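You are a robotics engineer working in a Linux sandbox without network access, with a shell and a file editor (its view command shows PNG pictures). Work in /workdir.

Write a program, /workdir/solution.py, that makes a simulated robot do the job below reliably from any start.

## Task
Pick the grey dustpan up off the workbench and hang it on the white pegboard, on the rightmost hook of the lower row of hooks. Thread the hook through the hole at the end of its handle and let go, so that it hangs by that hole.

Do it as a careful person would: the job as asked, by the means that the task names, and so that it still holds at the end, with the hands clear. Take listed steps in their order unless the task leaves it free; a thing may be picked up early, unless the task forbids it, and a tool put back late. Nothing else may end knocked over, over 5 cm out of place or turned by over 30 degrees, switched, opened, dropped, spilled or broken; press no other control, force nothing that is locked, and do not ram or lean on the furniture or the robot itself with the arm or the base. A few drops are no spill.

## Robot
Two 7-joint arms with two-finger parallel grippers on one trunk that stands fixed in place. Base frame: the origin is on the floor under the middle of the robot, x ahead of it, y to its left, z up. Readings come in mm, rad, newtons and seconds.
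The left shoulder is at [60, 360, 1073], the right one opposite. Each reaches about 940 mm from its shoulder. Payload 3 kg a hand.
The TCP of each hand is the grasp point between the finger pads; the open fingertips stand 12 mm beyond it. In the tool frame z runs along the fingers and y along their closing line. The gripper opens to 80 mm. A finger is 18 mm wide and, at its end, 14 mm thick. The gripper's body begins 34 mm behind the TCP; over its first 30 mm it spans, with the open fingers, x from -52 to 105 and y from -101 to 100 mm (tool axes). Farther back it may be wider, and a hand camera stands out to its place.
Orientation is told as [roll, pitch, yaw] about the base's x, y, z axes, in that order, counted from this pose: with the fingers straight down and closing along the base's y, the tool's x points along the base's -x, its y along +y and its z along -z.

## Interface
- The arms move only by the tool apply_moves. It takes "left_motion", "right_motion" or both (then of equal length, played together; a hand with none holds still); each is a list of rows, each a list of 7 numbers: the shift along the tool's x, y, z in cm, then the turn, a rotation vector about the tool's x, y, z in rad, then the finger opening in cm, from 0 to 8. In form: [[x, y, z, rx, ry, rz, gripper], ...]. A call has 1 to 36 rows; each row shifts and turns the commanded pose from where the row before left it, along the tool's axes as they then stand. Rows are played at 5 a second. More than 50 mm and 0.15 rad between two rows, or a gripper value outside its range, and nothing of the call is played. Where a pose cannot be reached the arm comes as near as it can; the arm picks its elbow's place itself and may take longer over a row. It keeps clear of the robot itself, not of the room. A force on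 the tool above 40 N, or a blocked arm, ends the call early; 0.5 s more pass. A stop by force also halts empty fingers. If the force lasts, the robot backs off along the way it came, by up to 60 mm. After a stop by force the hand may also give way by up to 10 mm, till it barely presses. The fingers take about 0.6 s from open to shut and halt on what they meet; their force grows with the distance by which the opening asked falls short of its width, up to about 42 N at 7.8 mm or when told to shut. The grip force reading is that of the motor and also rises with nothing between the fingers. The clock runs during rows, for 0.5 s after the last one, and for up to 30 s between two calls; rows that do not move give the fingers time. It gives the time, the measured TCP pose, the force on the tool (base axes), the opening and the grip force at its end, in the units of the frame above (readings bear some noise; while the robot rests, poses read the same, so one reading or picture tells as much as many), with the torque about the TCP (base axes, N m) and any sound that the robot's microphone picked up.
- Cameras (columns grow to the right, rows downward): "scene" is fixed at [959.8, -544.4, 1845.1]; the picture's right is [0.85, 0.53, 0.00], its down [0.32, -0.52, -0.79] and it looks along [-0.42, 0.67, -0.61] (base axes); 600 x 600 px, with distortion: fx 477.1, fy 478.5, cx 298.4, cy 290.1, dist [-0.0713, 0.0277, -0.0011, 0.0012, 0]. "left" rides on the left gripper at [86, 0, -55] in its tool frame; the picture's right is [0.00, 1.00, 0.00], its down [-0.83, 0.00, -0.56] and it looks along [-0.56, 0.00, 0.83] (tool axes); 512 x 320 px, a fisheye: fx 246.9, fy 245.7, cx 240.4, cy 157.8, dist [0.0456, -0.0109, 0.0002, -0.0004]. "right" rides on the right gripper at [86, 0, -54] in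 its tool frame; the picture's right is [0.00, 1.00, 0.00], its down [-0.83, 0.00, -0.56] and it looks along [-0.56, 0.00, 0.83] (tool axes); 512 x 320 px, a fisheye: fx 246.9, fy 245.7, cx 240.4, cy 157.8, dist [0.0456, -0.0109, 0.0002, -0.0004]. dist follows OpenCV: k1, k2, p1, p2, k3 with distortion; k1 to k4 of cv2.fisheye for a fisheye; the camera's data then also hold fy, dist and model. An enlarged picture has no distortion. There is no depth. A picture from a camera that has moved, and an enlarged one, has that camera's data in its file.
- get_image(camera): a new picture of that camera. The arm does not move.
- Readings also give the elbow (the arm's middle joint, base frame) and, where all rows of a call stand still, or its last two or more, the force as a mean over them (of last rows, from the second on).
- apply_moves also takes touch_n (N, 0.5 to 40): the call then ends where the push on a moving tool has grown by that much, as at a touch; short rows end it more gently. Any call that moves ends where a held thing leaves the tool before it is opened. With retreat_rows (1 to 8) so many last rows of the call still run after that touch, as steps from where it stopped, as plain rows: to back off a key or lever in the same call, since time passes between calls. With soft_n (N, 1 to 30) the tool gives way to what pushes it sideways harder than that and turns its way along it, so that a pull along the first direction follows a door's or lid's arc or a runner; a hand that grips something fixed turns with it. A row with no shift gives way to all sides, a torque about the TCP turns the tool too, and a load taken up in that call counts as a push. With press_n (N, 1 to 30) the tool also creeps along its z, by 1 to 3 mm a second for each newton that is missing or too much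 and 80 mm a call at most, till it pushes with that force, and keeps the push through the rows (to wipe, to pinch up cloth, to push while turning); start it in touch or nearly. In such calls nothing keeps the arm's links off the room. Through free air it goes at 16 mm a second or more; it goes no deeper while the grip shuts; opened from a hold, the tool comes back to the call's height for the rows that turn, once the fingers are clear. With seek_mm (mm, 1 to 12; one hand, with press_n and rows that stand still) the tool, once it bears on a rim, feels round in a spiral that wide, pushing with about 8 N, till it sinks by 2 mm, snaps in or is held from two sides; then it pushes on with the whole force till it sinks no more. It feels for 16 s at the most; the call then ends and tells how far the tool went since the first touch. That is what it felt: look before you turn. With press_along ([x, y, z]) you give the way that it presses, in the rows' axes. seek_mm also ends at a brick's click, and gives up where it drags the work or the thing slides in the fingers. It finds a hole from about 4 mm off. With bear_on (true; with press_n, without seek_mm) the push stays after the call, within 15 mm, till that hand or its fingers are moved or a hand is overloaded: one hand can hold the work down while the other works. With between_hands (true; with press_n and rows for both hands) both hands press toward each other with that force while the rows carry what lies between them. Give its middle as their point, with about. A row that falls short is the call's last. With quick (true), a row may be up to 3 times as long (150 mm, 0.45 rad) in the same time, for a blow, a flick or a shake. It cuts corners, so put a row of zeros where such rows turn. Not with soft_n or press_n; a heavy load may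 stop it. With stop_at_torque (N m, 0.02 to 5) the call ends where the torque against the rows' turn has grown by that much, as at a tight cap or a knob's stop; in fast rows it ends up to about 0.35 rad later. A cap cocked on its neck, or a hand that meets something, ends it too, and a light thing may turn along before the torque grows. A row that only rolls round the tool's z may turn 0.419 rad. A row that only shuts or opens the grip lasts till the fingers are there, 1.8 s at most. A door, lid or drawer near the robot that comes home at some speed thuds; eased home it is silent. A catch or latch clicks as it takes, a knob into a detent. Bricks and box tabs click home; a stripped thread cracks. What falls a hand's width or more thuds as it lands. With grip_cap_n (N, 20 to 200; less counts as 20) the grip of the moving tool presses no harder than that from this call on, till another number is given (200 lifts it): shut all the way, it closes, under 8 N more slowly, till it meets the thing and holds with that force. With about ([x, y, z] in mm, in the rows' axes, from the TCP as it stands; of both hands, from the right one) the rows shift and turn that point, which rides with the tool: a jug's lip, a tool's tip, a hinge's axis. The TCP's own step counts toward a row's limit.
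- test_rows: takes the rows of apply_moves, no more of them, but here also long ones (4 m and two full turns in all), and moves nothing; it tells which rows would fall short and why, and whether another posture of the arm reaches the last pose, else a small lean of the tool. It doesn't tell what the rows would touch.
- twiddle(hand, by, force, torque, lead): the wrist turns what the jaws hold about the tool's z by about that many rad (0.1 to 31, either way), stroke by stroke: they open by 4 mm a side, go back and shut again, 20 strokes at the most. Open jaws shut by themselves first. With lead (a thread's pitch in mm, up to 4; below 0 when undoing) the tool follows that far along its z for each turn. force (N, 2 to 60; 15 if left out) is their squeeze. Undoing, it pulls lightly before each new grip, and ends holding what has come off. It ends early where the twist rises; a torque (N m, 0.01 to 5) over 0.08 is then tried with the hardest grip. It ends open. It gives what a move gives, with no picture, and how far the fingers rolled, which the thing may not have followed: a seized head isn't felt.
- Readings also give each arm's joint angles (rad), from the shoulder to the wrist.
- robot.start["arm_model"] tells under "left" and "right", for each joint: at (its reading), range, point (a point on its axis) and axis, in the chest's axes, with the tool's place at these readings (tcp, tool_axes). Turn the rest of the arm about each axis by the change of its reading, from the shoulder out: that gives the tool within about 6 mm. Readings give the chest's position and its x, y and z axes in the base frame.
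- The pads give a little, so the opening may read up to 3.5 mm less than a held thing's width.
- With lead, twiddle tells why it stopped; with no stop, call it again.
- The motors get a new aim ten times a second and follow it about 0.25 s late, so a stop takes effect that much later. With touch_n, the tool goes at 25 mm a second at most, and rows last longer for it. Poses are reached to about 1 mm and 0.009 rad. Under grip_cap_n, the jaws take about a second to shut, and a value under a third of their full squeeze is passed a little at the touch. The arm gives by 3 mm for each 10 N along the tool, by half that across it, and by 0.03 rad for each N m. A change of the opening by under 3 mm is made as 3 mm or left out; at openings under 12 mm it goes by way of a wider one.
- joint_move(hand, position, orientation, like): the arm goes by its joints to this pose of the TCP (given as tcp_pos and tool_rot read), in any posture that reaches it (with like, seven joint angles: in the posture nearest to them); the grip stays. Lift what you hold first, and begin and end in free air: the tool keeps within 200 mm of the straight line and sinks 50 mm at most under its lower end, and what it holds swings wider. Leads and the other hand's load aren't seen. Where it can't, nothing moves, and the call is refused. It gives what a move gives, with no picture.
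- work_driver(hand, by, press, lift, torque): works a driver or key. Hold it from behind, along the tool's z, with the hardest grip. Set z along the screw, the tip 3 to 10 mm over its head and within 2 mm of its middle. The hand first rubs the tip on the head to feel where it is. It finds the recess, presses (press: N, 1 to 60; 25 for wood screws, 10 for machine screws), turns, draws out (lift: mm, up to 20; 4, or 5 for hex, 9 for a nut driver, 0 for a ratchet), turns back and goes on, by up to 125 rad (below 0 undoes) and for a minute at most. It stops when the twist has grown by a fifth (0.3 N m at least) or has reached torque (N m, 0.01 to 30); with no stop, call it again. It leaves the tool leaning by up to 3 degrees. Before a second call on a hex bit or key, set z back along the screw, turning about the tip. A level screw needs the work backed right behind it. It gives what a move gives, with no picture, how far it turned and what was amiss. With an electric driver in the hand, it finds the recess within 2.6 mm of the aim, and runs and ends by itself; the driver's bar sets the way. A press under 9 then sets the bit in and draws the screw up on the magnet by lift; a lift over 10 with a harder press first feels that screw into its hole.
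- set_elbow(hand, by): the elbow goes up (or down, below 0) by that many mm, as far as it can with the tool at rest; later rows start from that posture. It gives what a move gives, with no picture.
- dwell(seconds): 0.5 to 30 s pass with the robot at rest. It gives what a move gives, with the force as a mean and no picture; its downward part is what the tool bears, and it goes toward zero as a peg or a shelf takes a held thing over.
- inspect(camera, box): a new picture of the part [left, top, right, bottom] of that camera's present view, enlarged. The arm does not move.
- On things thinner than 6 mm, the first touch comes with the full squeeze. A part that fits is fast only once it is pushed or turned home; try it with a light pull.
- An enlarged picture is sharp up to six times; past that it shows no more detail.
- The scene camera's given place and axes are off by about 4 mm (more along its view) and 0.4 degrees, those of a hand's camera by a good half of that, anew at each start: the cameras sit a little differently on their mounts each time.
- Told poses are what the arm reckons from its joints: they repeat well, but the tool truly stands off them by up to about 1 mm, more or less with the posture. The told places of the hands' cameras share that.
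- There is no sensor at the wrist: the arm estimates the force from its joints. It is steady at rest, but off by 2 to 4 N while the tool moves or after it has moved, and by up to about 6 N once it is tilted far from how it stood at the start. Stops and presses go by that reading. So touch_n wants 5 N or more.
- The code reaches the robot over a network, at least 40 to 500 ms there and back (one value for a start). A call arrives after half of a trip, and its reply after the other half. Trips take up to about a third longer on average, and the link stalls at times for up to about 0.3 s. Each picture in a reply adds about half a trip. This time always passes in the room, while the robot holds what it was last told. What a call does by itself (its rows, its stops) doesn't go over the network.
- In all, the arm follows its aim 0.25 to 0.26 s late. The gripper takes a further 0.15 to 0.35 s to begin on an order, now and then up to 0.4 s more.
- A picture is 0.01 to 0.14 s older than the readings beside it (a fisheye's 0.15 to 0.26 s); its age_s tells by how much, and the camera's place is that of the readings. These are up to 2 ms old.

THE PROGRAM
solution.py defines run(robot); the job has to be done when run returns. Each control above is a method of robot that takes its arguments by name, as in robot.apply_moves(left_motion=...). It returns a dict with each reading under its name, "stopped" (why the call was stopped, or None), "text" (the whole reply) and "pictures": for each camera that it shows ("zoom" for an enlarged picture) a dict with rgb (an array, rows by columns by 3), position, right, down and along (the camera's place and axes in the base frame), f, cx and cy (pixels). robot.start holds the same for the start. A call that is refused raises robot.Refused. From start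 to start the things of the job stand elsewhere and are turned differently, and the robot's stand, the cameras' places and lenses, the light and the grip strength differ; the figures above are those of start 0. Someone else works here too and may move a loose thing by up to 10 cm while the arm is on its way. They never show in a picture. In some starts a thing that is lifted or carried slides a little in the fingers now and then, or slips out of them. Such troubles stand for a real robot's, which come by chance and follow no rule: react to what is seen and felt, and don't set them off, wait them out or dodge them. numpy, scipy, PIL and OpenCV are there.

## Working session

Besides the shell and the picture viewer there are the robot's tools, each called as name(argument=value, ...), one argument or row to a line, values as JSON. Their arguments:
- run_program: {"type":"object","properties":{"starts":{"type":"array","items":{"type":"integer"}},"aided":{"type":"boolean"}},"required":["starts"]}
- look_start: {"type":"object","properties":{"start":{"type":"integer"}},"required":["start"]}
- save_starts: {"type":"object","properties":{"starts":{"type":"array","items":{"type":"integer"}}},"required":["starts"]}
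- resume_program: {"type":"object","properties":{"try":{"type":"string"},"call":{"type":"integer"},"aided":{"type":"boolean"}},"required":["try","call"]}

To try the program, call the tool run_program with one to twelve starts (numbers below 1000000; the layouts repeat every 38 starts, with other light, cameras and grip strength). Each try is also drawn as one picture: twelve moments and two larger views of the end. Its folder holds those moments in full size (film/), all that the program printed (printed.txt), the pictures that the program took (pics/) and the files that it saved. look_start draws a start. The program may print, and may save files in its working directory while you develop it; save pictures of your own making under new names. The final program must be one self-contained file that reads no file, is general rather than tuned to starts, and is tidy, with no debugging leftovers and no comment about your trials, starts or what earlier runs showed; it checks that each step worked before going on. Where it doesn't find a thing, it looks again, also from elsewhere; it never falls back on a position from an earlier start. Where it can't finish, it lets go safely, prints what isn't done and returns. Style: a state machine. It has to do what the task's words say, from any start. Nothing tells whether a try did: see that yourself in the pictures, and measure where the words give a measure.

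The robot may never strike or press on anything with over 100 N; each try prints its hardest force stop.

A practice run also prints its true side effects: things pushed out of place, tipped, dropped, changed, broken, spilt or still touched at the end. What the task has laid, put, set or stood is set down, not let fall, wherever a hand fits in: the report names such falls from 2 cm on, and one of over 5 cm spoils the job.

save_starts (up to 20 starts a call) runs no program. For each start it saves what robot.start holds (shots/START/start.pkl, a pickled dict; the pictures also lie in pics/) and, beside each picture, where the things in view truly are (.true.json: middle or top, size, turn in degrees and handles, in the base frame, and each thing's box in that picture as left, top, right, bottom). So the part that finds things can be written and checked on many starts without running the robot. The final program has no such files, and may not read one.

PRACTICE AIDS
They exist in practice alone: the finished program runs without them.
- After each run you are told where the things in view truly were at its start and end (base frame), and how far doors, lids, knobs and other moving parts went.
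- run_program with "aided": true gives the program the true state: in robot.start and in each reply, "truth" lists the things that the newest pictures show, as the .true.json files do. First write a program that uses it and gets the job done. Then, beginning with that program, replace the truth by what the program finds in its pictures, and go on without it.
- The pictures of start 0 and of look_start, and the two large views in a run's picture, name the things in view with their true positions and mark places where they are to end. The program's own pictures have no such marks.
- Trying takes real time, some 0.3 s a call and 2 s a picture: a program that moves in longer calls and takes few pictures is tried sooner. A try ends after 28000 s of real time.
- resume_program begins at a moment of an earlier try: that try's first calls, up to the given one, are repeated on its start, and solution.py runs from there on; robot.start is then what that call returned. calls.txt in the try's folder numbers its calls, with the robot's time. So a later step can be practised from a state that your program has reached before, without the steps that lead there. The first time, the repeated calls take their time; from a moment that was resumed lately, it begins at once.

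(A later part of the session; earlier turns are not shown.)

```bash
cd /workdir && cat src/50_camera.py src/55_edges.py src/70_rig.py
```

```text
# ------------------------------------------------------------------ pictures

HAND_EYE = pose(orthonormal(np.array([[0, 1, 0], [-0.83, 0, -0.56], [-0.56, 0, 0.83]]).T), (86, 0, -55))


class View:
    """One picture with its camera. The camera's x is the picture's right and its z the line of sight."""

    def __init__(self, picture, cover=np.zeros((0, 4)), mount_error=np.eye(4)):
        self.cover = cover
        self.rgb = np.asarray(picture["rgb"], np.float32)
        self.size = np.array(self.rgb.shape[1::-1])
        self.free = np.ones(self.rgb.shape[:2] + (1,), np.float32)
        axes = np.array([picture["right"], picture["down"], picture["along"]], float)
        self.pose = pose(orthonormal(axes.T), picture["position"]) @ mount_error
        self.focal = np.array([picture["f"], picture.get("fy") or picture["f"]])
        self.centre = np.array([picture["cx"], picture["cy"]])
        self.fisheye = picture.get("model") == "fisheye"
        self.dist = np.zeros(5) if picture.get("dist") is None else np.array(picture["dist"], float)

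    @property
    def place(self):
        return self.pose[:3, 3]

    @cached_property
    def slopes(self):
        return slopes(self.rgb, 1.3) * self.free

    def masked(self, free):
        """The same picture, of which only the pixels marked as free count."""
        view = copy.copy(self)
        view.free = free[..., None].astype(np.float32)
        view.slopes = self.slopes * view.free
        return view

    def hides(self, points):
        """Whether a part of the robot stands between the camera and each of the points."""
        sight = np.asarray(points, float) - self.place
        length = np.linalg.norm(sight, axis=-1, keepdims=True)
        centres = self.cover[:, :3] - self.place
        along = sight / length @ centres.T
        return ((along > 0) & (along < length)
                & ((centres ** 2).sum(1) - along ** 2 < self.cover[:, 3] ** 2)).any(-1)

    def project(self, points):
        local = (np.asarray(points, float) - self.place) @ self.pose[:3, :3]
        across, depth = local[..., :2], local[..., 2:]
        if self.fisheye:
            radius = np.linalg.norm(across, axis=-1, keepdims=True) + 1e-9
            angle = np.minimum(np.arctan2(radius, depth), 1.7)
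            flat = across / radius * angle * np.polyval([*self.dist[3::-1], 1], angle ** 2)
        else:
            flat = np.where(depth > 1, across / np.maximum(depth, 1), 30.0)
            if self.dist.any():
                k1, k2, p1, p2, k3 = self.dist
                x, y = flat[..., :1], flat[..., 1:]
                square = np.minimum(x * x + y * y, 2)
                flat = (flat * np.polyval([k3, k2, k1, 1], square) + 2 * flat * (p1 * y + p2 * x)
                        + square * (p2, p1))
        return flat * self.focal + self.centre

    def rays(self, pixels):
        pixels = np.ascontiguousarray(pixels, float).reshape(-1, 1, 2)
        matrix = np.array([[self.focal[0], 0, self.centre[0]], [0, self.focal[1], self.centre[1]], [0, 0, 1]])
        undistort = cv2.fisheye.undistortPoints if self.fisheye else cv2.undistortPoints
        flat = undistort(pixels, matrix, self.dist).reshape(-1, 2)
        return unit(np.c_[flat, np.ones(len(flat))] @ self.pose[:3, :3].T)

    def inside(self, pixels, margin=1):
        return ((pixels >= margin) & (pixels <= self.size - 1 - margin)).all(-1)

    def shows(self, points, margin=1):
        return self.inside(self.project(points), margin)


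def sample(image, pixels):
    """The image's values at pixels, in an array of their shape."""
    flat = pixels.reshape(-1, 2).astype(np.float32)
    padded = np.resize(flat, (len(flat) // 1024 + 1, 1024, 2))
    values = cv2.remap(image, padded, None, cv2.INTER_LINEAR, borderMode=cv2.BORDER_REPLICATE)
    return values.reshape(-1, *image.shape[2:])[:len(flat)].reshape(pixels.shape[:-1] + image.shape[2:])


def looking_at(target, place, up):
    """The tool's pose that has its camera at place, facing target, with the camera's side toward up."""
    along = unit(np.asarray(target, float) - place)
    right = unit(np.cross(along, up))
    return pose(np.array([right, np.cross(along, right), along]).T, place) @ inverse(HAND_EYE)


# ------------------------------------------------------------------ fitting outlines to pictures

def edge(corners, step, facing=(0, 0, 0), radii=0.0):
    """Short pieces along a line: both ends' place and radii, and the side it can be seen from."""
    corners = np.asarray(corners, float)
    knots = np.c_[corners, np.broadcast_to(radii, corners.shape)]
    pieces = []
    for a, b in zip(knots, knots[1:]):
        ends = np.linspace(a, b, 1 + max(1, round(np.linalg.norm(b - a) / step)))
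        pieces.append(np.c_[ends[:-1], ends[1:], np.tile(facing, (len(ends) - 1, 1))])
    return np.vstack(pieces)


def tube(corners, radii, step):
    """Both sides of a round bar."""
    return np.vstack([edge(corners, step, radii=side * np.asarray(radii)) for side in (1, -1)])


def seen_from(outline, place):
    """Both ends of each piece as a camera at place sees them, and whether the piece faces it."""
    ends = outline[:, :12].reshape(-1, 2, 6)
    centres, radii = ends[..., :3], ends[..., 3:]
    sight = centres[:, 0] - place
    stretched = radii * unit(np.cross(centres[:, 1] - centres[:, 0], sight))[:, None]
    return centres + np.abs(radii) * unit(stretched), (outline[:, 12:] * sight).sum(1) <= 0


def drawn(outline, view, frame):
    """The pieces' middles and normals in the picture, and which of them are in view."""
    ends, facing = seen_from(outline, apply(inverse(frame), view.place))
    pixels = view.project(apply(frame, ends))
    middles, along = pixels.mean(1), pixels[:, 1] - pixels[:, 0]
    shown = (facing & view.inside(middles, 4) & (sample(view.free, middles)[:, 0] > 0.5)
             & ~view.hides(apply(frame, ends[:, 0])))
    return middles, unit(along)[:, ::-1] * (1, -1), shown


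def slopes(rgb, blur):
    """The doubled direction of the edge at each pixel, scaled by its strength, and that strength."""
    smooth = cv2.GaussianBlur(np.log(rgb + 8), (0, 0), blur)
    dx, dy = (cv2.Sobel(smooth, -1, *order, scale=blur / 8) for order in ((1, 0), (0, 1)))
    return np.dstack([(dx * dx - dy * dy).mean(2), (2 * dx * dy).mean(2), (dx * dx + dy * dy).mean(2)])


FAINT_EDGE = 0.012


def edge_field(field, tolerance):
    """Like the directions of slopes, but all clear edges count alike, and so do near misses."""
    return cv2.GaussianBlur(field[..., :2] / (field[..., 2:] + FAINT_EDGE ** 2), (0, 0), tolerance)


def doubled(normals):
    return np.stack([normals[..., 0] ** 2 - normals[..., 1] ** 2, 2 * normals[..., 0] * normals[..., 1]], -1)


def nearest_edges(view, middles, normals, reach):
    """For each piece, the offset of the likeliest edge that runs like it, and how clear that is (0 to 1)."""
    offsets = np.arange(-np.ceil(2 * reach + 1), np.ceil(2 * reach + 1) + 0.1, 0.5)
    field = sample(view.slopes, middles[:, None] + offsets[:, None] * normals[:, None])
    along = (field[..., :2] * doubled(normals)[:, None]).sum(-1)
    strength = np.sqrt(np.maximum(along, 0))
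    clear = np.maximum(along / (field[..., 2] + FAINT_EDGE ** 2), 0) ** 2
    before, here, after = strength[:, :-2], strength[:, 1:-1], strength[:, 2:]
    worth = ((here >= before) & (here > after)) * clear[:, 1:-1] * np.exp(-0.5 * (offsets[1:-1] / reach) ** 2)
    best = np.arange(len(middles)), (worth * here ** 0.3).argmax(1)
    fine = 0.25 * (after - before)[best] / np.maximum((2 * here - before - after)[best], 1e-9)
    return offsets[1:-1][best[1]] + np.clip(fine, -0.25, 0.25), worth[best]


def fit_outline(outline, views, frames, spread, reaches, start=None):
    """Finds the parameters for which frames(parameters), one for each view, lay the outline on the
    pictures' edges. spread is how far each may lie from zero, reaches how far to look for edges, in mm,
    round by round. Gives the parameters and, for each view, the share of the outline that is met."""
    spread = np.asarray(spread, float)
    values = np.zeros(len(spread)) if start is None else np.array(start, float)
    for reach in reaches:
        now = frames(values)
        nudged = [frames(values + 0.01 * change) for change in np.diag(spread)]
        rows, wanted, weights, shares = [], [], [], []
        for i, view in enumerate(views):
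            middles, normals, shown = drawn(outline, view, now[i])
            if shown.sum() < 5:
                shares.append(0.0)
                continue
            part, middles, normals = outline[shown], middles[shown], normals[shown]
            per_mm = view.focal[0] / np.median(np.linalg.norm(apply(now[i], part[:, :3]) - view.place, axis=1))
            pixels = max(reach * per_mm, 1.2)
            offsets, worth = nearest_edges(view, middles, normals, pixels)
            ends = seen_from(part, apply(inverse(now[i]), view.place))[0]
            moved = np.array([view.project(apply(other[i], ends)).mean(1) for other in nudged]) - middles
            rows.append((moved * normals).sum(-1).T * 100 / pixels)
            wanted.append(offsets / pixels)
            weights.append(worth)
            shares.append(worth.mean())
        if not rows:
            break
        rows, wanted, weights = np.vstack(rows), np.concatenate(wanted), np.concatenate(weights)
        step = np.zeros(len(spread))
        for scale in (2, 1, 0.5):
            heavy = rows.T * weights / (1 + ((wanted - rows @ step) / scale) ** 2)
            step = np.linalg.solve(heavy @ rows + np.eye(len(spread)), heavy @ wanted - values / spread)
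        values = values + step * spread
    return values, np.array(shares)


def share_met(outline, view, frame, reach):
    return fit_outline(outline, [view], lambda _: [frame], [1], [reach])[1][0]


def best_shift(outline, view, frame, reach, pitch, depths=(0,)):
    """The shift of frame, up to reach across the line of sight and by one of depths along it, that
    lays the outline best on the picture's edges."""
    middle = apply(frame, outline[:, :3].mean(0))
    per_mm = view.focal[0] / np.linalg.norm(middle - view.place)
    field = edge_field(view.slopes, 0.7 * pitch * per_mm)
    steps = np.arange(-reach, reach + pitch / 2, pitch)
    across = lattice(steps, steps, [0]) @ view.pose[:3, :3].T
    best = (-np.inf, np.zeros(3))
    for depth in depths:
        deeper = depth * unit(middle - view.place)
        middles, normals, shown = drawn(outline, view, pose(pos=deeper) @ frame)
        slides = view.project(middle + deeper + across) - view.project(middle + deeper)
        scores = (sample(field, slides[:, None] + middles[shown]) * doubled(normals[shown])).sum((1, 2))
        best = max(best, (scores.max(), deeper + across[scores.argmax()]), key=lambda found: found[0])
    return best[1]


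def likeliest(outline, views, frames, tolerance):
    """The one of frames that lays the outline best on the pictures' edges, give or take so many mm."""
    scores = np.zeros(len(frames))
    for view in views:
        nearest = np.linalg.norm(apply(frames[0], outline[:, :3]) - view.place, axis=1).min()
        field = edge_field(view.slopes, tolerance * view.focal[0] / nearest)
        for i, frame in enumerate(frames):
            middles, normals, shown = drawn(outline, view, frame)
            scores[i] += (sample(field, middles[shown]) * doubled(normals[shown])).sum()
    return frames[scores.argmax()]


def nudge(values):
    """A small motion: a shift and, if given, a rotation vector."""
    return pose(Rotation.from_rotvec(values[3:6]).as_matrix() if len(values) > 3 else None, values[:3])


# ------------------------------------------------------------------ the robot

class Setback(Exception):
    """A step has not worked."""


class Dropped(Setback):
    """The dustpan has left the fingers."""


HANDLE_WIDTHS = (17.0, 27.0)
FULL_PER_EMPTY_GRIP = 1.27


class Rig:
    """The robot's controls in terms of poses, with the latest readings."""

    def __init__(self, robot):
        self.robot = robot
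        self.reading = robot.start
        self.arms = {hand: Arm(robot.start, hand) for hand in HANDS}
        self.aim = {hand: self.tool(hand) for hand in HANDS}
        self.opening = dict.fromkeys(HANDS, 80.0)
        self.mount_error = dict.fromkeys(HANDS + ("scene",), np.eye(4))
        self.holder = None

    def tool(self, hand):
        rot = Rotation.from_euler("xyz", self.reading[hand + "_tool_rot"]).as_matrix() @ FINGERS_DOWN
        return pose(rot, self.reading[hand + "_tcp_pos"])

    def joints(self, hand):
        return np.array(self.reading[hand + "_joint angles"])

    def width(self, hand):
        return self.reading[hand + "_gripper_width"]

    def force(self, hand):
        return np.array(self.reading[hand + "_ft_force"])

    def body(self, hand, with_camera=True):
        """Balls that cover the arm and its hand as they stand."""
        in_tool = np.vstack([HAND_BALLS if with_camera else HAND_BALLS[:-1], finger_balls(self.width(hand))])
        own = self.arms[hand].shape(self.joints(hand), in_tool[:0])
        return np.vstack([np.c_[own[0][0], own[1]], np.c_[apply(self.tool(hand), in_tool[:, :3]), in_tool[:, 3]]])

    def note(self, reading):
        self.reading = reading
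        if self.holder and self.width(self.holder) < HANDLE_WIDTHS[0] - 4:
            self.aim[self.holder] = self.tool(self.holder)
            self.holder = None
            raise Dropped("the dustpan slipped out of the fingers")

    def rest(self, seconds):
        self.note(self.robot.dwell(seconds=seconds))

    def follow(self, hand, poses, **options):
        """Plays one row for each pose. False if the arm was stopped or fell short."""
        steps = [inverse(a) @ b for a, b in zip([self.aim[hand], *poses], poses)]
        rows = [[float(v) for v in (*step[:3, 3] / 10, *rotvec(step[:3, :3]), self.opening[hand] / 10)]
                for step in steps]
        for first in range(0, len(rows), 36):
            self.note(self.robot.apply_moves(**{hand + "_motion": rows[first:first + 36]}, **options))
            self.aim[hand] = poses[min(first + 36, len(rows)) - 1]
            dist, angle = gap(self.aim[hand], self.tool(hand))
            if self.reading["stopped"] or dist > 12 or angle > 0.12:
                print("stopped:", self.reading["stopped"], dist, angle)  # DEV
                self.aim[hand] = self.tool(hand)
                return False
        return True

    def glide(self, hand, targets, step=30, angle=0.1, **options):
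        """Goes straight from target to target, in rows of at most this step and angle."""
        corners = [self.aim[hand], *np.reshape(targets, (-1, 4, 4))]
        return self.follow(hand, np.vstack([between(a, b, step, angle) for a, b in zip(corners, corners[1:])]), **options)

    def open_to(self, hand, opening):
        self.opening[hand] = opening
        if self.holder == hand:
            self.holder = None
        self.follow(hand, [self.aim[hand]] * 4)

    def squeeze(self, hand):
        """Shuts the fingers and gives their force."""
        self.opening[hand] = 0.0
        self.follow(hand, [self.aim[hand]] * 7)
        return self.reading[hand + "_gripper_force"]

    def astray(self, hand, posture):
        """How far the arm's links stand from where they would in this posture."""
        planned, reached = self.arms[hand].shape(np.array([posture, self.joints(hand)]), HAND_BALLS)[0][:, 4:]
        return np.linalg.norm(planned - reached, axis=1).max()

    def take_posture(self, hand, posture, target):
        """Goes by the joints to a target nearby. False if the arm was stopped or took another posture."""
        angles = Rotation.from_matrix(target[:3, :3] @ FINGERS_DOWN).as_euler("xyz")
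        try:
            self.note(self.robot.joint_move(hand=hand, position=target[:3, 3].tolist(),
                                            orientation=angles.tolist(), like=posture.tolist()))
            self.aim[hand] = self.tool(hand)
            arrived = not self.reading["stopped"]
        except self.robot.Refused:
            print("refused", self.joints(hand), posture)  # DEV
            arrived = self.glide(hand, target)
        if not arrived or self.astray(hand, posture) >= 45: print("swing stopped:", self.reading["stopped"], self.joints(hand), posture)  # DEV
        return arrived and self.astray(hand, posture) < 45

    def swing(self, hand, path, target):
        """Goes by the joints along a path of postures that ends at the target. False if it did not get there."""
        pieces = np.vstack([np.linspace(a, b, 2 + int(np.abs(b - a).max() / 0.55))[1:] for a, b in zip(path, path[1:])])
        poses = [*self.arms[hand].tools(pieces)[:-1], target]
        return all(self.take_posture(hand, posture, goal) for posture, goal in zip(pieces, poses))

    def convey(self, hand, postures, poses):
        """Glides through the tool poses of these postures, and brings the elbow back to them if it has drifted."""
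        if not self.glide(hand, poses, 25, 0.09):
            return False
        print("  astray", self.astray(hand, postures[-1]), self.joints(hand), postures[-1])  # DEV
        return self.astray(hand, postures[-1]) < 30 or self.take_posture(hand, postures[-1], poses[-1])

    def view(self, camera, picture):
        cover = np.vstack([self.body(hand, with_camera=hand != camera) for hand in HANDS])
        return View(picture, cover, self.mount_error[camera])

    def picture(self, camera):
        return self.view(camera, self.robot.get_image(camera=camera)["pictures"][camera])

    def enlarge(self, camera, box):
        return self.view(camera, self.robot.inspect(camera=camera, box=[int(v) for v in box])["pictures"]["zoom"])

    def close_up(self, hand, points):
        """The hand camera's whole picture at rest, and an enlarged one of the square round these points."""
        self.rest(0.5)
        whole = self.picture(hand)
        pixels = np.clip(whole.project(points), 0, whole.size)
        side = np.clip(np.ptp(pixels, axis=0).max(), 60, whole.size.min())
        corner = np.clip((pixels.min(0) + pixels.max(0) - side) / 2, 0, whole.size - side)
        return [whole, self.enlarge(hand, (*corner, *(corner + side)))]

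    def panorama(self, hand):
        """Enlarged pictures of all that the hand's camera sees clear of the fingers."""
        self.rest(0.5)
        return [self.enlarge(hand, (left, 5, left + 205, 210)) for left in (0, 145, 290)]
```

```bash
cd /workdir && cat src/60_find.py; cat dev/env.py dev/t27.py dev/t30.py dev/m.py dev/build.sh; ls; ls dev shots | head -150
```

```text
# ------------------------------------------------------------------ outlines of the things

def handle_outline(step):
    xs, halves = np.array([(13.2, 2.25), (8.2, 9.0), (5.5, 10.15), (0, 10.3), (-25, 11.1), (-55, 11.7),
                           (-85, 11.75), (-110, 11.0)]).T
    return tube(np.outer(xs, (1, 0, HANDLE_SLOPE)), np.outer(halves, (0, 1, 1.05)), step)


def ring(radius, height, sides):
    angles = np.linspace(0, 2 * np.pi, sides + 1)
    return np.c_[radius * np.cos(angles), radius * np.sin(angles), np.full(sides + 1, height)]


def hole_outline():
    return np.vstack([edge(ring(HOLE, HOLE_DEPTH / 2, 20), 2),
                      edge([(-5.6, 4.5, 7.5), (-5.6, -4.5, 7.5), (5.1, -4.5, 7.5), (5.1, 4.5, 7.5),
                            (-5.6, 4.5, 7.5)], 2)])


def tray_outline(step):
    parts = [edge([(x, -120, PAN_FLOOR + z), (x, 120, PAN_FLOOR + z)], step) for x, z in ((PAN_LIP, 1), (PAN_RUBBER, 3))]
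    for side in (1, -1):
        y = side * PAN_HALF
        parts += [edge([(PAN_BACK, y, PAN_RIM), (-163, y, PAN_RIM), (-315, y, -45)], step),
                  edge([(PAN_BACK, side * 15, -4), (PAN_BACK, y, -4)], step),
                  edge([(PAN_BACK, y, PAN_FLOOR), (-315, y, PAN_FLOOR)], step, (0, side, 0)),
                  edge([(PAN_BACK, side * 15, PAN_FLOOR), (PAN_BACK, y, PAN_FLOOR)], step, X),
                  edge([(PAN_BACK, y, PAN_FLOOR), (PAN_BACK, y, PAN_RIM)], step, (1, side, 0))]
    return np.vstack(parts)


def hook_outline():
    parts = [edge([(-29, 82.3, -8.8), (-29, 82.3, 18.3), (6.7, 82.3, 18.3), (6.7, 82.3, -8.8), (-29, 82.3, -8.8)], 3.5)]
    for bend in (0 * X, -PRONG_GAP * X):
        parts += [tube([bend + 0.15 * TIP, bend + 0.95 * TIP], WIRE, 1.5),
                  tube([bend + 0.05 * ROOT, bend + 0.9 * ROOT], WIRE, 3),
                  edge([bend + TIP - 1.2 * X, bend + TIP + 1.2 * X], 1.2, -TIP),
                  edge(bend + apply(on_hook(TIP, 0, 0), ring(WIRE, 0, 6)), 0.8, TIP)]
    return np.vstack(parts)


PAN_FROM_AFAR = np.vstack([handle_outline(5), tray_outline(7)])
PAN_FROM_CLOSE = np.vstack([handle_outline(2), hole_outline(), tray_outline(5)])
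HANDLE_END = PAN_FROM_CLOSE[PAN_FROM_CLOSE[:, 0] > -45]
HOOK_OUTLINE = hook_outline()


# ------------------------------------------------------------------ finding the pegboard and its hooks

PEG_PITCH = 25.4


def peg_holes(view):
    """Dark dots that have a dot at the same distance above and below: their rays, and how near
    they are (one over the level distance), going by the pitch of a pegboard."""
    grey = np.log(view.rgb.mean(2) + 8)
    response = np.max([cv2.GaussianBlur(grey, (0, 0), 2.2 * s) - cv2.GaussianBlur(grey, (0, 0), s) for s in (1.4, 2.4)], 0)
    response = cv2.GaussianBlur(response, (0, 0), 1)
    peaks = np.argwhere((response > 0.025) & (response == ndimage.maximum_filter(response, 7)))[:, ::-1]
    peaks = peaks[view.inside(peaks, 4)]
    if len(peaks) < 30:
        return np.zeros((0, 3)), np.zeros(0)
    rays = view.rays(peaks)
    rays /= np.linalg.norm(rays[:, :2], axis=1, keepdims=True)
    steps = rays[spatial.cKDTree(rays).query(rays, 9)[1][:, 1:]] - rays[:, None]
    upright = np.linalg.norm(steps[..., :2], axis=2) < 0.15 * np.abs(steps[..., 2])
    up, down = (np.where(upright & (sign * steps[..., 2] > 0), sign * steps[..., 2], 9).min(1) for sign in (1, -1))
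    even = (up + down < 1) & (np.abs(up - down) < 0.1 * (up + down))
    return rays[even], (up + down)[even] / 2 / PEG_PITCH


def find_board(views):
    """The board's frame, at the lowest and rightmost of its holes in view, and its width and height."""
    rays, nearness = map(np.concatenate, zip(*map(peg_holes, views)))
    if len(rays) < 60:
        return None
    pairs = np.random.default_rng(0).integers(len(rays), size=(300, 2))
    planes = (np.linalg.pinv(rays[pairs, :2]) @ nearness[pairs, None])[..., 0]
    plane = planes[(np.abs(planes @ rays[:, :2].T / nearness - 1) < 0.05).sum(1).argmax()]
    for _ in range(5):
        on_board = np.abs(rays[:, :2] @ plane / nearness - 1) < 0.08
        plane = np.linalg.lstsq(rays[on_board, :2], nearness[on_board], rcond=None)[0]
    inward = unit([*plane, 0])
    frame = pose(np.array([np.cross(inward, Z), inward, Z]).T, views[0].place + inward / np.linalg.norm(plane))
    holes = apply(inverse(frame), views[0].place + rays[on_board] / (rays[on_board, :2] @ plane)[:, None])
    cells = np.unique(np.round(holes / PEG_PITCH), axis=0)
    holes = holes[spatial.cKDTree(cells).query_ball_point(holes / PEG_PITCH, 2.6, return_length=True) >= 7]
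    if len(holes) < 60:
        return None
    low, high = np.sort(holes, axis=0)[[2, -3]]
    return frame @ shift(high[0], 0, low[2] - PEG_PITCH), high[0] - low[0], high[2] - low[2]


def off_pattern(views, board, xs, zs):
    """The board's face, squared up, less what repeats from hole to hole."""
    points = apply(board, lattice(xs, [0], zs)).reshape(len(xs), len(zs), 3)
    period = round(PEG_PITCH / (xs[1] - xs[0]))
    face, sharpest = np.zeros(points.shape[:2], np.float32), 0
    for view in views:
        pixels = view.project(points)
        grey = sample(np.log(view.rgb.mean(2) + 8), pixels)
        pattern = np.median([np.roll(grey, (i * period, j * period), (0, 1))
                             for i in (-1, 0, 1) for j in (-1, 0, 1) if i or j], 0)
        sharpness = view.focal[0] * view.inside(pixels) * (0.5 + view.inside(pixels, 25))
        face = np.where(sharpness > sharpest, grey - pattern, face)
        sharpest = np.maximum(sharpest, sharpness)
    return cv2.GaussianBlur(face, (0, 0), 0.8)


def find_prongs(board, size, views):
    """Wires that stand out of the board and turn up at the end, seen from one place as lines darker
    than both their sides. Gives their bends' places in the board's frame."""
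    cell = PEG_PITCH / 20
    xs, zs = np.arange(-size[0] - 100, 150, cell), np.arange(-100, size[1] + 150, cell)
    face = off_pattern(views, board, xs, zs)
    bends = lattice(xs[(xs > -size[0]) & (xs < 20)], [-HOOK_OUT], zs[(zs > 0) & (zs < size[1])])
    wire = np.vstack([np.outer((1, 0.75, 0.5, 0.25), TIP), np.outer(np.linspace(0, 0.8, 9), ROOT)])
    eye = apply(inverse(board), views[0].place)
    sight = bends[:, None] + wire - eye
    pixels = ((eye - sight * eye[1] / sight[..., 1:2])[..., ::-2] - (zs[0], xs[0])) / cell
    along = np.diff(pixels, axis=1)
    middles, aside = pixels[:, 1:] - along / 2, unit(along)[..., ::-1] * (1, -1) * 2.4 * WIRE / cell
    darker = np.minimum(sample(face, middles + aside), sample(face, middles - aside)) - sample(face, middles)
    line = np.clip(darker / 0.12, -0.5, 1)
    score = np.minimum(line[:, :4].mean(1), line[:, 4:].mean(1)).reshape(len(np.unique(bends[:, 0])), -1)
    score = cv2.GaussianBlur(score, (0, 0), 0.7)
    return bends[((score == ndimage.maximum_filter(score, 11)) & (score > 0.48)).ravel()]


def last_of_lowest_row(prongs):
    """The rightmost prong of the lowest row, a row being two hooks or more at one height."""
    for height in np.sort(prongs[:, 2]):
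        row = prongs[np.abs(prongs[:, 2] - height) < 20]
        if np.ptp(row[:, 0]) > 4 * PRONG_GAP:
            return row[row[:, 0].argmax()]
    return None


def fit_hook(hook, views):
    """The hook's frame and the error of the camera's mount, from close views, or None."""
    def frames(values):
        moved = hook @ shift(*values[:3]) @ turn(Z, values[3])
        return [pose(pos=own) @ view.pose @ inverse(nudge(values[4:10])) @ inverse(view.pose) @ moved
                for view, own in zip(views, values[10:].reshape(-1, 3))]

    def misses(values, places):
        return np.concatenate([values / spread] + [(frame[:3, 3] - place) @ view.pose[:3, :3] * (3, 3, 0.3)
                                                   for frame, place, view in zip(frames(values), places, views)])

    spread = np.array([20, 20, 20, 0.02] + [2] * 3 + [0.004] * 3 + [0.5] * 3 * len(views))
    values, fits = np.zeros(len(spread)), []
    for search in ((28, 1.0, (-16, -8, 0, 8, 16)), (7, 0.5, (-3, 0, 3)), (4, 0.4, (0,))):
        places = [frame[:3, 3] + best_shift(HOOK_OUTLINE, view, frame, *search)
                  for view, frame in zip(views, frames(values))]
        start = optimize.least_squares(misses, values, x_scale=spread, loss="soft_l1", args=(places,)).x
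        fits.append(fit_outline(HOOK_OUTLINE, views, frames, spread, (1, 0.8, 0.6, 0.5, 0.4, 0.4), start))
        values, shares = max(fits, key=lambda fit: fit[1].sum())
    print("hook", shares, values)  # DEV
    if shares.min() < 0.45 or np.abs(values / spread).max() > 4:
        return None
    return hook @ shift(*values[:3]) @ turn(Z, values[3]), nudge(values[4:10])


# ------------------------------------------------------------------ finding what stands on the bench

def on_bench(x, y, yaw, height=0.0):
    return shift(x, y, BENCH_TOP + height) @ turn(Z, yaw)


def find_drill(views):
    """The drill's frame, from where the pictures show its green paint, or None."""
    rng = np.random.default_rng(0)
    origins, rays, painted = [], [], []
    for view in views:
        red, green, blue = np.moveaxis(cv2.GaussianBlur(view.rgb, (0, 0), 0.8) + 3, 2, 0)
        paint = ndimage.binary_opening(green > 1.035 * np.maximum(red, blue), iterations=2)
        if paint.sum() < 150:
            continue
        pixels = np.argwhere(ndimage.distance_transform_edt(~paint) < 25)[:, ::-1]
        pixels = pixels[rng.integers(len(pixels), size=int(np.clip(paint.sum(), 0, 3000)))]
        own = view.rays(pixels)
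        free = ~view.hides(view.place + 600 * own)
        origins.append(np.tile(view.place, (free.sum(), 1)))
        rays.append(own[free])
        painted.append(paint[pixels[free, 1], pixels[free, 0]])
    if not rays:
        return None
    order = rng.permutation(sum(map(len, rays)))
    origins, rays, painted = (np.concatenate(part)[order] for part in (origins, rays, painted))
    boxes = np.array(DRILL_GREEN + DRILL_GREY, np.float32).reshape(-1, 3, 2)

    def agreement(places, count):
        """For each place (x, y, yaw), the overlap of the paint with what would show there."""
        cos, sin = np.cos(places[:, 2:]), np.sin(places[:, 2:])
        x, y = origins[:count, 0] - places[:, :1], origins[:count, 1] - places[:, 1:2]
        dx, dy, dz = rays[:count].T
        starts = cos * x + sin * y, cos * y - sin * x, origins[None, :count, 2] - BENCH_TOP
        heads = cos * dx + sin * dy, cos * dy - sin * dx, dz[None]
        enter, leave = 0, np.inf
        for axis in range(3):
            low, high = ((boxes[:, axis, end, None, None] - starts[axis].astype(np.float32))
                         / (heads[axis] + 1e-9).astype(np.float32) for end in (0, 1))
            enter, leave = np.maximum(enter, np.minimum(low, high)), np.minimum(leave, np.maximum(low, high))
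        hit = np.where(enter < leave, enter, np.inf)
        shows = hit[:2].min(0) < hit[2:].min(0)
        return (shows & painted[:count]).sum(1) / (shows | painted[:count]).sum(1)

    places = lattice(np.arange(200, 1300, 50), np.arange(-1000, 1000, 50), np.arange(0, 360, 30) * DEG)
    places = places[np.argsort(-agreement(places, 250))[:40]]
    for spread, count, keep in ((25, 400, 20), (16, 700, 10), (10, 1500, 6), (6, 3000, 4), (3, 6000, 3), (2, 6000, 3)):
        places = np.vstack([places, np.repeat(places, 20, 0) + rng.normal(size=(20 * len(places), 3)) * (spread, spread, spread / 130)])
        scores = agreement(places, count)
        places = places[np.argsort(-scores)[:keep]]
    print("drill", scores.max())  # DEV
    return on_bench(*places[0]) if scores.max() > 0.45 else None


def bare_wood(view, points):
    """Which points of a level grid on the bench look like wood, and which like its well-lit top."""
    pixels = view.project(points)
    red, green, blue = np.moveaxis(sample(cv2.GaussianBlur(view.rgb, (0, 0), 1) + 3, pixels), 2, 0)
    wood = view.inside(pixels) & (red > 1.35 * blue) & (green > 1.2 * blue) & (red < 1.6 * green)
    return wood, wood & (green > 0.8 * np.percentile(green[wood], 65) if wood.any() else False)


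def map_bench(views, points, covered):
    """For a level grid that runs along the wall: where the bench is, and where something lies on it,
    apart from what is known to cover it."""
    wood, top = np.moveaxis([bare_wood(view, points) for view in views], 1, 0)
    top = ndimage.binary_opening(top.sum(0) >= 2, np.ones((4, 4)))
    bench = np.zeros(covered.shape, bool)
    if top.any():
        patches = ndimage.label(top | covered)[0]
        own = patches == np.bincount(patches[top]).argmax()
        bench[ndimage.find_objects((top & own).astype(int))[0]] = True
    return bench, ndimage.binary_opening(bench & ~covered & ~wood.any(0), np.ones((4, 4)))


# ------------------------------------------------------------------ finding the dustpan

def pan_guesses(views, count):
    """Likely frames of a dustpan that lies on the bench: where its edges, level by level, match the
    pictures as seen from straight above."""
    cell, corner, size = 4.0, np.array([0.0, -900.0]), (288, 432)
    xs, ys = (corner[i] + np.arange(2 * size[i]) * cell / 2 - cell / 4 for i in (0, 1))
    levels = np.array([PAN_FLOOR + 2, -25, -4])
    spectra = []
    for level in levels:
        points = lattice(xs, ys, [BENCH_TOP - PAN_FLOOR + level]).reshape(len(xs), len(ys), 3)
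        total = 0
        for view in views:
            pixels = view.project(points)
            field = edge_field(slopes(sample(view.rgb, pixels), 1.0), 1.5) * view.inside(pixels, 3)[..., None]
            total = total + cv2.resize(field, size[::-1], interpolation=cv2.INTER_AREA)
        spectra.append(np.fft.fft2(-total[..., 0] + 1j * total[..., 1]))
    ends = seen_from(PAN_FROM_AFAR[~PAN_FROM_AFAR[:, 12:].any(1)], 1e4 * Z)[0] + PAN_MIDDLE
    level_of = np.abs(ends[:, 0, 2:] - levels).argmin(1)
    yaws = np.arange(0, 360, 3) * DEG
    scores = []
    for yaw in yaws:
        turned = apply(turn(Z, yaw), ends)[..., :2]
        cells = np.round(turned.mean(1) / cell).astype(int)
        normals = doubled(unit(turned[:, 1] - turned[:, 0])) @ (-1, -1j)
        stencils = np.zeros((len(levels), *size), np.complex64)
        np.add.at(stencils, (level_of, cells[:, 0], cells[:, 1]), normals)
        scores.append(np.fft.ifft2((spectra * np.fft.fft2(stencils).conj()).sum(0)).real)
    scores = np.array(scores)
    peaks = np.argwhere(scores == ndimage.maximum_filter(scores, (5, 7, 7), mode="wrap"))
    peaks = peaks[np.argsort(-scores[tuple(peaks.T)])[:count]]
    return [on_bench(*(corner + cell * peak[1:]), yaws[peak[0]], -PAN_FLOOR) @ pose(pos=PAN_MIDDLE) for peak in peaks]


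def looks_like_pan(view, pan):
    """Whether the tray is grey and the rubber lip darker than it."""
    colours = []
    for xs in ((-190, -225, -260), (-297, -312)):
        points = apply(pan, lattice(xs, np.linspace(-80, 80, 7), [PAN_FLOOR + 3]))
        points = points[view.shows(points) & ~view.hides(points)]
        if len(points) < 5:
            return False
        colours.append(np.median(sample(view.rgb, view.project(points)), 0))
    tray, lip = colours
    return np.ptp(tray) < 0.3 * tray.max() and lip.sum() < 0.85 * tray.sum()


def fit_lying_pan(pan, views, outline, reaches):
    """Refines the frame of a dustpan that lies flat. Gives it and the share of its outline that is met."""
    def frames(values):
        return [pan @ shift(*values[:3]) @ turn(Z, values[3])] * len(views)

    values, shares = fit_outline(outline, views, frames, (15, 15, 3, 0.1), reaches)
    return frames(values)[0], shares


def find_pan(views):
    found = [fit_lying_pan(guess, views, PAN_FROM_AFAR, (5, 4, 3, 2, 2)) for guess in pan_guesses(views, 6)]
    found = [(pan, shares) for pan, shares in found if any(looks_like_pan(view, pan) for view in views)]
    print([s for _, s in found])  # DEV
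    if not found:
        return None
    pan, shares = max(found, key=lambda pair: pair[1].sum())
    return pan if shares.max() > 0.45 else None


def sight_pan(pan, views):
    """The frame of the lying dustpan from close by, or None if it is no longer near the given one."""
    steps = np.arange(-15, 16, 3)
    start = likeliest(PAN_FROM_CLOSE, views, [pan @ pose(pos=step) for step in lattice(steps, steps, [0])], 1.5)
    pan, shares = fit_lying_pan(start, views, PAN_FROM_CLOSE, (3, 2, 1.5, 1, 0.7, 0.7))
    print("lying", shares)  # DEV
    return pan if shares.min() > 0.42 else None


def fit_hanging_pan(hook, views):
    """The dustpan's frame if it hangs by its hole on the hook's right prong, else None."""
    start = likeliest(PAN_FROM_CLOSE, views, [
        hook @ on_hook(ROOT * part, swing * DEG, aside * DEG)
        for part in np.arange(0.04, 0.9, 0.06) for swing in (46, 51, 56, 61, 66) for aside in range(-2, 15, 2)], 2)
    values, shares = fit_outline(PAN_FROM_CLOSE, views, lambda v: [start @ nudge(v)] * len(views),
                                 (5, 5, 5, 0.15, 0.08, 0.08), (4, 3, 2, 1.5, 1, 0.8, 0.8))
    pan = start @ nudge(values)
    hole = apply(inverse(hook), pan[:3, 3])
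    print("hanging", shares, hole, pan[2, :3])  # DEV
    return pan if on_wire(hole, 6) and shares.min() > 0.3 and shares.max() > 0.45 else None


def fit_held_pan(held, tool, views):
    """The dustpan's frame in the tool's, given where it was last. None if it isn't between the fingers."""
    def fit(start):
        values, shares = fit_outline(PAN_FROM_CLOSE, views, lambda v: [tool @ nudge(v) @ start] * len(views),
                                     (8, 2, 8, 0.04, 0.15, 0.03), (2, 1.5, 1, 0.7, 0.5, 0.4))
        found = nudge(values) @ start
        return found, min(share_met(HANDLE_END, views[-1], tool @ found, 0.4), 1.3 * shares.mean())

    found, share = fit(held)
    if share < 0.7:
        slipped = [tool @ shift(0, 0, sunk) @ inverse(grip_on_handle(along, lean * DEG))
                   for sunk in (0, -4, 4, 8) for lean in range(-26, 47, 4) for along in range(-90, -39, 2)]
        other = fit(inverse(tool) @ likeliest(HANDLE_END, views[-1:], slipped, 0.8))
        found, share = max((found, share), other, key=lambda pair: pair[1])
    print("held", share)  # DEV
    return found if share > 0.45 else None


def past_handle(view, pan):
    """The view less what the handle covers: what is left lies beside it or shows through its hole."""
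    def filled(points):
        corners = cv2.convexHull(np.round(view.project(apply(pan, points))).astype(np.int32))
        return cv2.fillConvexPoly(np.zeros(view.rgb.shape[:2], np.uint8), corners, 1)

    sides = seen_from(HANDLE_END, apply(inverse(pan), view.place))[0].reshape(-1, 3)
    through = filled(ring(HOLE, HOLE_DEPTH / 2, 20)) & filled(ring(HOLE, -HOLE_DEPTH / 2, 20))
    return view.masked(ndimage.binary_erosion(through | ~filled(sides) & 1, iterations=5))


def sight_hook(hook, view, pan, reach):
    """The hook's frame as it shows past the held dustpan, within reach of where it was, or None."""
    view = past_handle(view, pan)
    start = best_shift(HOOK_OUTLINE, view, hook, reach, 0.3, (-2.5, 0, 2.5)) @ view.pose[:3, :3]

    def frames(values):
        return [pose(pos=view.pose[:3, :3] @ (start + values)) @ hook]

    values, shares = fit_outline(HOOK_OUTLINE, [view], frames, (1, 1, 1), (0.5, 0.4, 0.3, 0.3))
    print("sight", shares, start, values)  # DEV
    return frames(values)[0] if shares[0] > 0.2 else None
import glob,sys,pickle,json,time
_src=''.join(open(f).read() for f in sorted(glob.glob('/workdir/src/*.py')))
exec(compile(_src,'/workdir/solution_all.py','exec'))
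sys.path.insert(0,'/workdir/dev')
import lib
np.set_printoptions(precision=2,suppress=True,linewidth=170)
def true_frames(s,T=None):
    T=T or lib.truth(s); o,B=lib.roomframe(T); room=pose(B.T,o)
    hook=room@shift(11,-26.7,1401); drill=room@shift(432,-319,880)
    d=T['dustpan']; c=np.array(d['centre']); pan=pose(pos=(c[0],c[1],932))@turn(Z,d['yaw']*DEG+np.pi)@shift(155.5,0,0)
    return hook,drill,pan,room
def V(path): return View(lib.loadpic(path))
def show(items,cols,w,out='/workdir/dev/a.jpg'):
    I=[]
    for it in items:
        v=it[0]; k=w/v.size[0]; im=cv2.resize(np.clip(v.rgb[...,::-1],0,255).astype(np.uint8),None,fx=k,fy=k,interpolation=cv2.INTER_AREA if k<1 else cv2.INTER_CUBIC)
        for e in it[1:]:
            if isinstance(e,str): cv2.putText(im,e,(3,14),0,.5,(0,255,255),1); continue
            if isinstance(e,tuple):
                m,n,s=drawn(e[0],v,e[1]); P=m[s]; col=e[2] if len(e)>2 else (0,0,255)
            else: P=e; col=(0,255,0)
            for p in P:
                if np.abs(p).max()<5000: cv2.circle(im,tuple(int(x) for x in((p+.5)*k-.5)*16),18,col,-1,cv2.LINE_AA,4)
        I.append(im)
    rows=[]
    for k in range(0,len(I),cols):
        r=I[k:k+cols]; h=max(i.shape[0] for i in r); r=np.hstack([np.pad(i,((0,h-i.shape[0]),(0,0),(0,0))) for i in r]); rows.append(np.pad(r,((0,0),(0,cols*w-r.shape[1]),(0,0))))
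    cv2.imwrite(out,np.vstack(rows),[1,88])
def zooms(run): return sorted(glob.glob(f'/workdir/runs/{run}/pics/*_zoom.png'))
def start_views(s):
    st=lib.start(s); cov={}
    for h in HANDS:
        c,r,_=Arm(st,h).shape(np.array(st[h+'_joint angles']),np.vstack([HAND_BALLS[:-1],finger_balls(80)])); cov[h]=np.c_[c[0],r]
    cov=np.vstack(list(cov.values()))
    return [View(st['pictures'][c],cov) for c in('scene','left','right')]
def err(a,b):
    r=inverse(a)@b; return np.r_[r[:3,3],np.degrees(np.arctan2(r[1,0],r[0,0]))]
from env import *
import io,contextlib,types
from multiprocessing import Pool
cv2.setNumThreads(1)
def mk(s,F):
    st=lib.start(s); rig=Rig(types.SimpleNamespace(start=st)); R=Room(rig); R.hook,R.drill,R.pan,_=true_frames(s); R.pan=R.pan@shift(1.5,0,0); R.board=R.hook@shift(75,83,-292); R.lever=4*F
    R.bench_views=[rig.view(c,st['pictures'][c]) for c in('scene',*HANDS)]
    return R,min(HANDS,key=lambda h:np.linalg.norm(rig.arms[h].shoulder-R.hook[:3,3]))
def f(a):
    s,F=a; R,hand=mk(s,F)
    with contextlib.redirect_stdout(io.StringIO()) as b:
        t=time.time(); p=R.plan_pick(hand); t1=time.time()
        if p is None or p.margin<8:
            sl=R.plan_slide(hand)
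            if sl: R.pan=R.pan@sl.way[-1]; R.plan_pick(hand)
    import re
    return f'{s} F{F} {t1-t:.0f}s {time.time()-t1:.0f}s '+re.sub(r'(\.\d)\d+',r'\1',re.sub(r'np.float\d+|array|[\n(),\[\]]',' ',b.getvalue())).replace('   ',' ').replace('  ',' ').replace('  ',' ')
if __name__=='__main__':
  with Pool(2) as P:
    for l in P.imap(f,[(int(s),F) for s in sys.argv[1:] for F in(20,36)]): print(l)
from t27 import *
I=[]
for s in range(38):
    R,hand=mk(s,30); weight=apply(R.pan,PAN_WEIGHT); middle=pose(R.board[:3,:3],(*weight[:2],BENCH_TOP)); room=true_frames(s)[3]
    cells=np.arange(-400,401,10); grid=apply(middle,lattice(cells,cells,[0])).reshape(81,81,3)
    covered=box_distance(apply(inverse(R.pan),grid+40*Z),PAN_BOXES)<25
    drill=box_distance(apply(inverse(R.drill),grid+10*Z),[DRILL_GREEN[0]])
    b,th=map_bench(R.bench_views,grid,covered|(drill<25))
    P=apply(inverse(room),grid[b]); print(s,P.min(0)[:2].round(),P.max(0)[:2].round(),end=' | ')
    im=np.dstack([th*255,b*120,covered*200]).astype(np.uint8); im[drill<0]=255; I.append(cv2.resize(np.rot90(im),None,fx=2,fy=2,interpolation=0))
I+=[0*I[0]]*2
cv2.imwrite('a.jpg',np.vstack([np.hstack(I[k:k+8]) for k in range(0,40,8)]))
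for s in (8,17,24,26,36):
    R,hand=mk(s,30); print('\n',s,hand)
    for h in HANDS:
        print(h,[(round(g[0,3]),round(np.degrees(np.arcsin(g[0,2]))),int(np.sign(g[0,0])),round(max([-99,*R.taking_postures(h,R.pan[None],g,24)[3]]))) for g in sliding_grips()])
import sys,glob,cv2,numpy as np
# montage: m.py cols size files...
cols=int(sys.argv[1]); w=int(sys.argv[2]); I=[]
for f in sys.argv[3:]:
    im=cv2.imread(f); im=cv2.resize(im,(w,int(w*im.shape[0]/im.shape[1])),interpolation=cv2.INTER_AREA); cv2.putText(im,'/'.join(f.split('/')[-3::2])[:-4],(3,14),0,.45,(0,255,255),1); I.append(im)
rows=[]
for k in range(0,len(I),cols):
    r=I[k:k+cols]; h=max(i.shape[0] for i in r); r=[np.pad(i,((0,h-i.shape[0]),(0,0),(0,0))) for i in r]; r=np.hstack(r); rows.append(np.pad(r,((0,0),(0,cols*w-r.shape[1]),(0,0))))
cv2.imwrite('/workdir/dev/a.jpg',np.vstack(rows),[1,90])
#!/bin/bash
# build.sh [final | extra.py ...]
cd /workdir
if [ "$1" = final ]; then cat src/*.py | grep -v '# DEV' > solution.py
else { cat src/*.py | sed -E '/# DEV/ s/\bprint\(/dev(/' | sed -E 's/^( *)print\((f?".*)\)$/\1print(\2); dev(\2)/'; cat dev/head.py; for f in "$@"; do cat $f; done; } > solution.py; fi
python3 -c "import solution" && rm -rf __pycache__
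dev
pics
runs
shots
solution.py
src
start0
dev:
a.jpg
aided.py
aided0.py
build.sh
env.py
head.py
lib.py
m.py
sheet.py
sheet0.jpg
sheet1.jpg
sheet2.jpg
sheet3.jpg
t1.py
t10.py
t11.py
t12.py
t13.py
t14.py
t15.py
t16.py
t17.py
t18.py
t19.py
t2.py
t20.py
t21.py
t22.py
t23.py
t24.py
t25.py
t26.py
t27.py
t28.py
t29.py
t3.py
t30.py
t4.py
t5.py
t6.py
t7.py
t8.py
t9.py
x.py
x_watch.py

shots:
0
1
10
11
12
13
14
15
16
17
18
19
2
20
21
22
23
24
25
26
27
28
29
3
30
31
32
33
34
35
36
37
4
5
6
7
8
9
```

```bash
cd /workdir/dev && python3 m.py 3 600 ../shots/{8,17,24,26,36,0}/pics/000_scene.png && ls ../shots/24/pics && cat lib.py && cat ../shots/24/pics/000_scene.true.json | head -c 3500
```

```text
000_left.json
000_left.png
000_left.true.json
000_right.json
000_right.png
000_right.true.json
000_scene.json
000_scene.png
000_scene.true.json
import numpy as np, cv2, pickle
from scipy.spatial.transform import Rotation as Rot
R0=np.diag([-1.,1.,-1.])
def rpy2R(r): return Rot.from_euler('xyz',r).as_matrix()@R0
def R2rpy(R): return Rot.from_matrix(R@R0.T).as_euler('xyz')
def unit(v): v=np.asarray(v,float); return v/np.linalg.norm(v)
class Cam:
    def __init__(s,p):
        s.p=p; s.rgb=p.get('rgb'); s.pos=np.array(p['position'],float)
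        R=np.array([p['right'],p['down'],p['along']],float); u,_,vt=np.linalg.svd(R); s.R=u@vt
        s.K=np.array([[p['f'],0,p['cx']],[0,p.get('fy',p['f']),p['cy']],[0,0,1.]])
        s.model=p.get('model'); s.D=np.array(p['dist'],float) if p.get('dist') is not None else None
    def proj(s,P):
        P=np.asarray(P,float); c=(P-s.pos)@s.R.T
        x,y,z=c[...,0],c[...,1],c[...,2]
        if s.model=='fisheye':
            r=np.hypot(x,y)+1e-12; t=np.arctan2(r,z); k=s.D; t2=t*t
            d=t*(1+t2*(k[0]+t2*(k[1]+t2*(k[2]+t2*k[3]))))/r; a,b=x*d,y*d
        else:
            a,b=x/z,y/z
            if s.D is not None:
                k1,k2,p1,p2,k3=s.D; r2=a*a+b*b; g=1+r2*(k1+r2*(k2+r2*k3))
                a,b=a*g+2*p1*a*b+p2*(r2+2*a*a),b*g+p1*(r2+2*b*b)+2*p2*a*b
        return np.stack([s.K[0,0]*a+s.K[0,2],s.K[1,1]*b+s.K[1,2]],-1)
    def ray(s,uv):
        uv=np.asarray(uv,float).reshape(-1,1,2)
        if s.model=='fisheye': n=cv2.fisheye.undistortPoints(uv,s.K,s.D)
        else: n=cv2.undistortPoints(uv,s.K,s.D)
        n=n.reshape(-1,2); d=np.c_[n,np.ones(len(n))]@s.R
        return d/np.linalg.norm(d,axis=1,keepdims=True)
    def onplane(s,uv,p0,n):
        d=s.ray(uv); t=((np.asarray(p0)-s.pos)@n)/(d@n); return s.pos+d*t[:,None]
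def tri(cams,uvs):
    A=np.zeros((3,3));b=np.zeros(3);ds=[]
    for c,uv in zip(cams,uvs):
        d=c.ray(uv)[0]; M=np.eye(3)-np.outer(d,d); A+=M;b+=M@c.pos;ds.append(M)
    X=np.linalg.solve(A,b); return X,[np.linalg.norm(M@(X-c.pos)) for M,c in zip(ds,cams)]
def loadpic(path):
    import json
    p=json.load(open(path[:-4]+'.json')); p['rgb']=cv2.imread(path)[:,:,::-1].copy(); return p
def rodr(a,t):
    K=np.array([[0,-a[2],a[1]],[a[2],0,-a[0]],[-a[1],a[0],0]]); return np.eye(3)+np.sin(t)*K+(1-np.cos(t))*K@K
class Arm:
    def __init__(s,start,hand):
        m=start['arm_model'][hand]; s.q0=np.array(m['at']); s.lim=np.array(m['range']); c=np.array(start['chest position'])
        s.P=np.array(m['point'])+c; s.A=np.array([unit(a) for a in m['axis']]); s.t=np.array(m['tcp'])+c
        u,_,vt=np.linalg.svd(np.array(m['tool_axes']).T); s.R=u@vt
    def fk(s,q):
        R=np.eye(3);t=np.zeros(3);P=[];A=[]
        for i in range(7):
            P.append(R@s.P[i]+t);A.append(R@s.A[i])
            Ri=rodr(s.A[i],q[i]-s.q0[i]); t=R@(s.P[i]-Ri@s.P[i])+t; R=R@Ri
        return R@s.t+t,R@s.R,np.array(P),np.array(A)
    def ik(s,p,R,q,it=100,m=0.03):
        q=np.array(q,float)
        for _ in range(it):
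            t,Rr,P,A=s.fk(q); e=np.r_[(p-t)/300,Rot.from_matrix(R@Rr.T).as_rotvec()]
            if np.abs(e).max()<1e-3: return q,True
            J=np.r_[np.cross(A,t-P).T/300,A.T]
            dq=J.T@np.linalg.solve(J@J.T+.003*np.eye(6),e); dq*=min(1,.4/np.abs(dq).max())
            q=np.clip(q+dq,s.lim[:,0]+m,s.lim[:,1]-m)
        return q,False
def rows_to(p0,Ra,p1,Rb,g,step=40,ang=0.12,n=None):
    rv=Rot.from_matrix(Ra.T@Rb).as_rotvec()
    if n is None: n=max(1,int(np.ceil(max(np.linalg.norm(p1-p0)/step,np.linalg.norm(rv)/ang))))
    rows=[];R=Ra.copy();dR=Rot.from_rotvec(rv/n).as_matrix()
    for i in range(n):
        rows.append([float(v) for v in np.r_[R.T@(p1-p0)/n/10,rv/n,g]]);R=R@dR
    return rows
CT=np.array([[0,1,0],[-.829,0,-.559],[-.559,0,.829]]).T
def lookpose(cp,tg,dnhint=(0,0,1)):
    al=unit(tg-cp); rt=unit(np.cross(dnhint,al)); dn=np.cross(al,rt)
    u,_,vt=np.linalg.svd(np.array([rt,dn,al]).T@CT.T); R=u@vt
    return cp-R@np.array([86,0,-55]),R
def truth(s):
    import json
    T={}
    for c in ('scene','left','right'):
        for t in json.load(open(f'/workdir/shots/{s}/pics/000_{c}.true.json'))['things']: T[t['name']]=t
    return T
def roomframe(T):
    h=T['bottom right pegboard hook']; a=np.radians(h['yaw']); t=np.array([np.cos(a),np.sin(a),0]); n=np.array([-t[1],t[0],0])
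    return np.array([h['top'][0],h['top'][1],0.]),np.array([t,n,[0,0,1.]])
def start(s): return pickle.load(open(f'/workdir/shots/{s}/start.pkl','rb'))
Z=np.array([0,0,1.])
class Bot:
    def __init__(s,robot): s.r=robot; s.s=robot.start; s.g={'left':8,'right':8}
    def pose(s,h): return np.array(s.s[h+'_tcp_pos']),rpy2R(s.s[h+'_tool_rot'])
    def rows(s,h,rows,**kw):
        for i in range(0,len(rows),36):
            s.s=s.r.apply_moves(**{h+'_motion':rows[i:i+36]},**kw)
            if s.s['stopped']: print('STOP',s.s['stopped']); break
    def go(s,h,p,R,g=None,step=40,ang=.12,say=True,**kw):
        if g is not None: s.g[h]=g
        s.rows(h,rows_to(*s.pose(h),p,R,s.g[h],step,ang),**kw)
        q,Rq=s.pose(h)
        if say: print('go',p.round(1),'err',(q-p).round(1),round(np.linalg.norm(Rot.from_matrix(Rq@R.T).as_rotvec()),3),'q',s.s[h+'_joint angles'],'F',s.s[h+'_ft_force'],s.s[h+'_ft_torque'],'w',s.s[h+'_gripper_width'],s.s[h+'_gripper_force'])
    def zoom(s,cam,Q,h):
        c=Cam(s.r.get_image(camera=cam)['pictures'][cam]); u=c.proj(Q); u=np.clip(u,h,np.array(c.rgb.shape[1::-1])-h)
        r=s.r.inspect(camera=cam,box=[int(u[0]-h),int(u[1]-h),int(u[0]+h),int(u[1]+h)]); return r
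def griprot(u,lean):
    # tool x toward the handle's end, tool leaning toward the pan
    x=u*np.cos(lean)+Z*np.sin(lean); z=-Z*np.cos(lean)+u*np.sin(lean)
    return np.array([x,np.cross(z,x),z]).T
class Bot2(Bot):
    def __init__(s,robot):
        super().__init__(robot); s.cmd={h:s.pose(h) for h in('left','right')}
    def go(s,h,p,R,g=None,step=40,ang=.12,say=False,**kw):
        if g is not None: s.g[h]=g
        s.rows(h,rows_to(*s.cmd[h],p,R,s.g[h],step,ang),**kw)
        s.cmd[h]=s.pose(h) if s.s['stopped'] else (p,R)
{"time_s": 0.0, "things": [{"name": "dustpan", "centre": [566.0, 19.0, 912.0], "size": [343.0, 245.0, 64.0], "yaw": -126.0, "tilt": 0, "foot_top_z": [880.0, 944.0], "handles": [[635.0, 116.0, 929.0]], "box": [208, 380, 346, 512]}, {"name": "bottom right pegboard hook", "top": [698.0, 602.0, 1403.0], "size": [6.0, 42.0], "yaw": -45.0}]}
```

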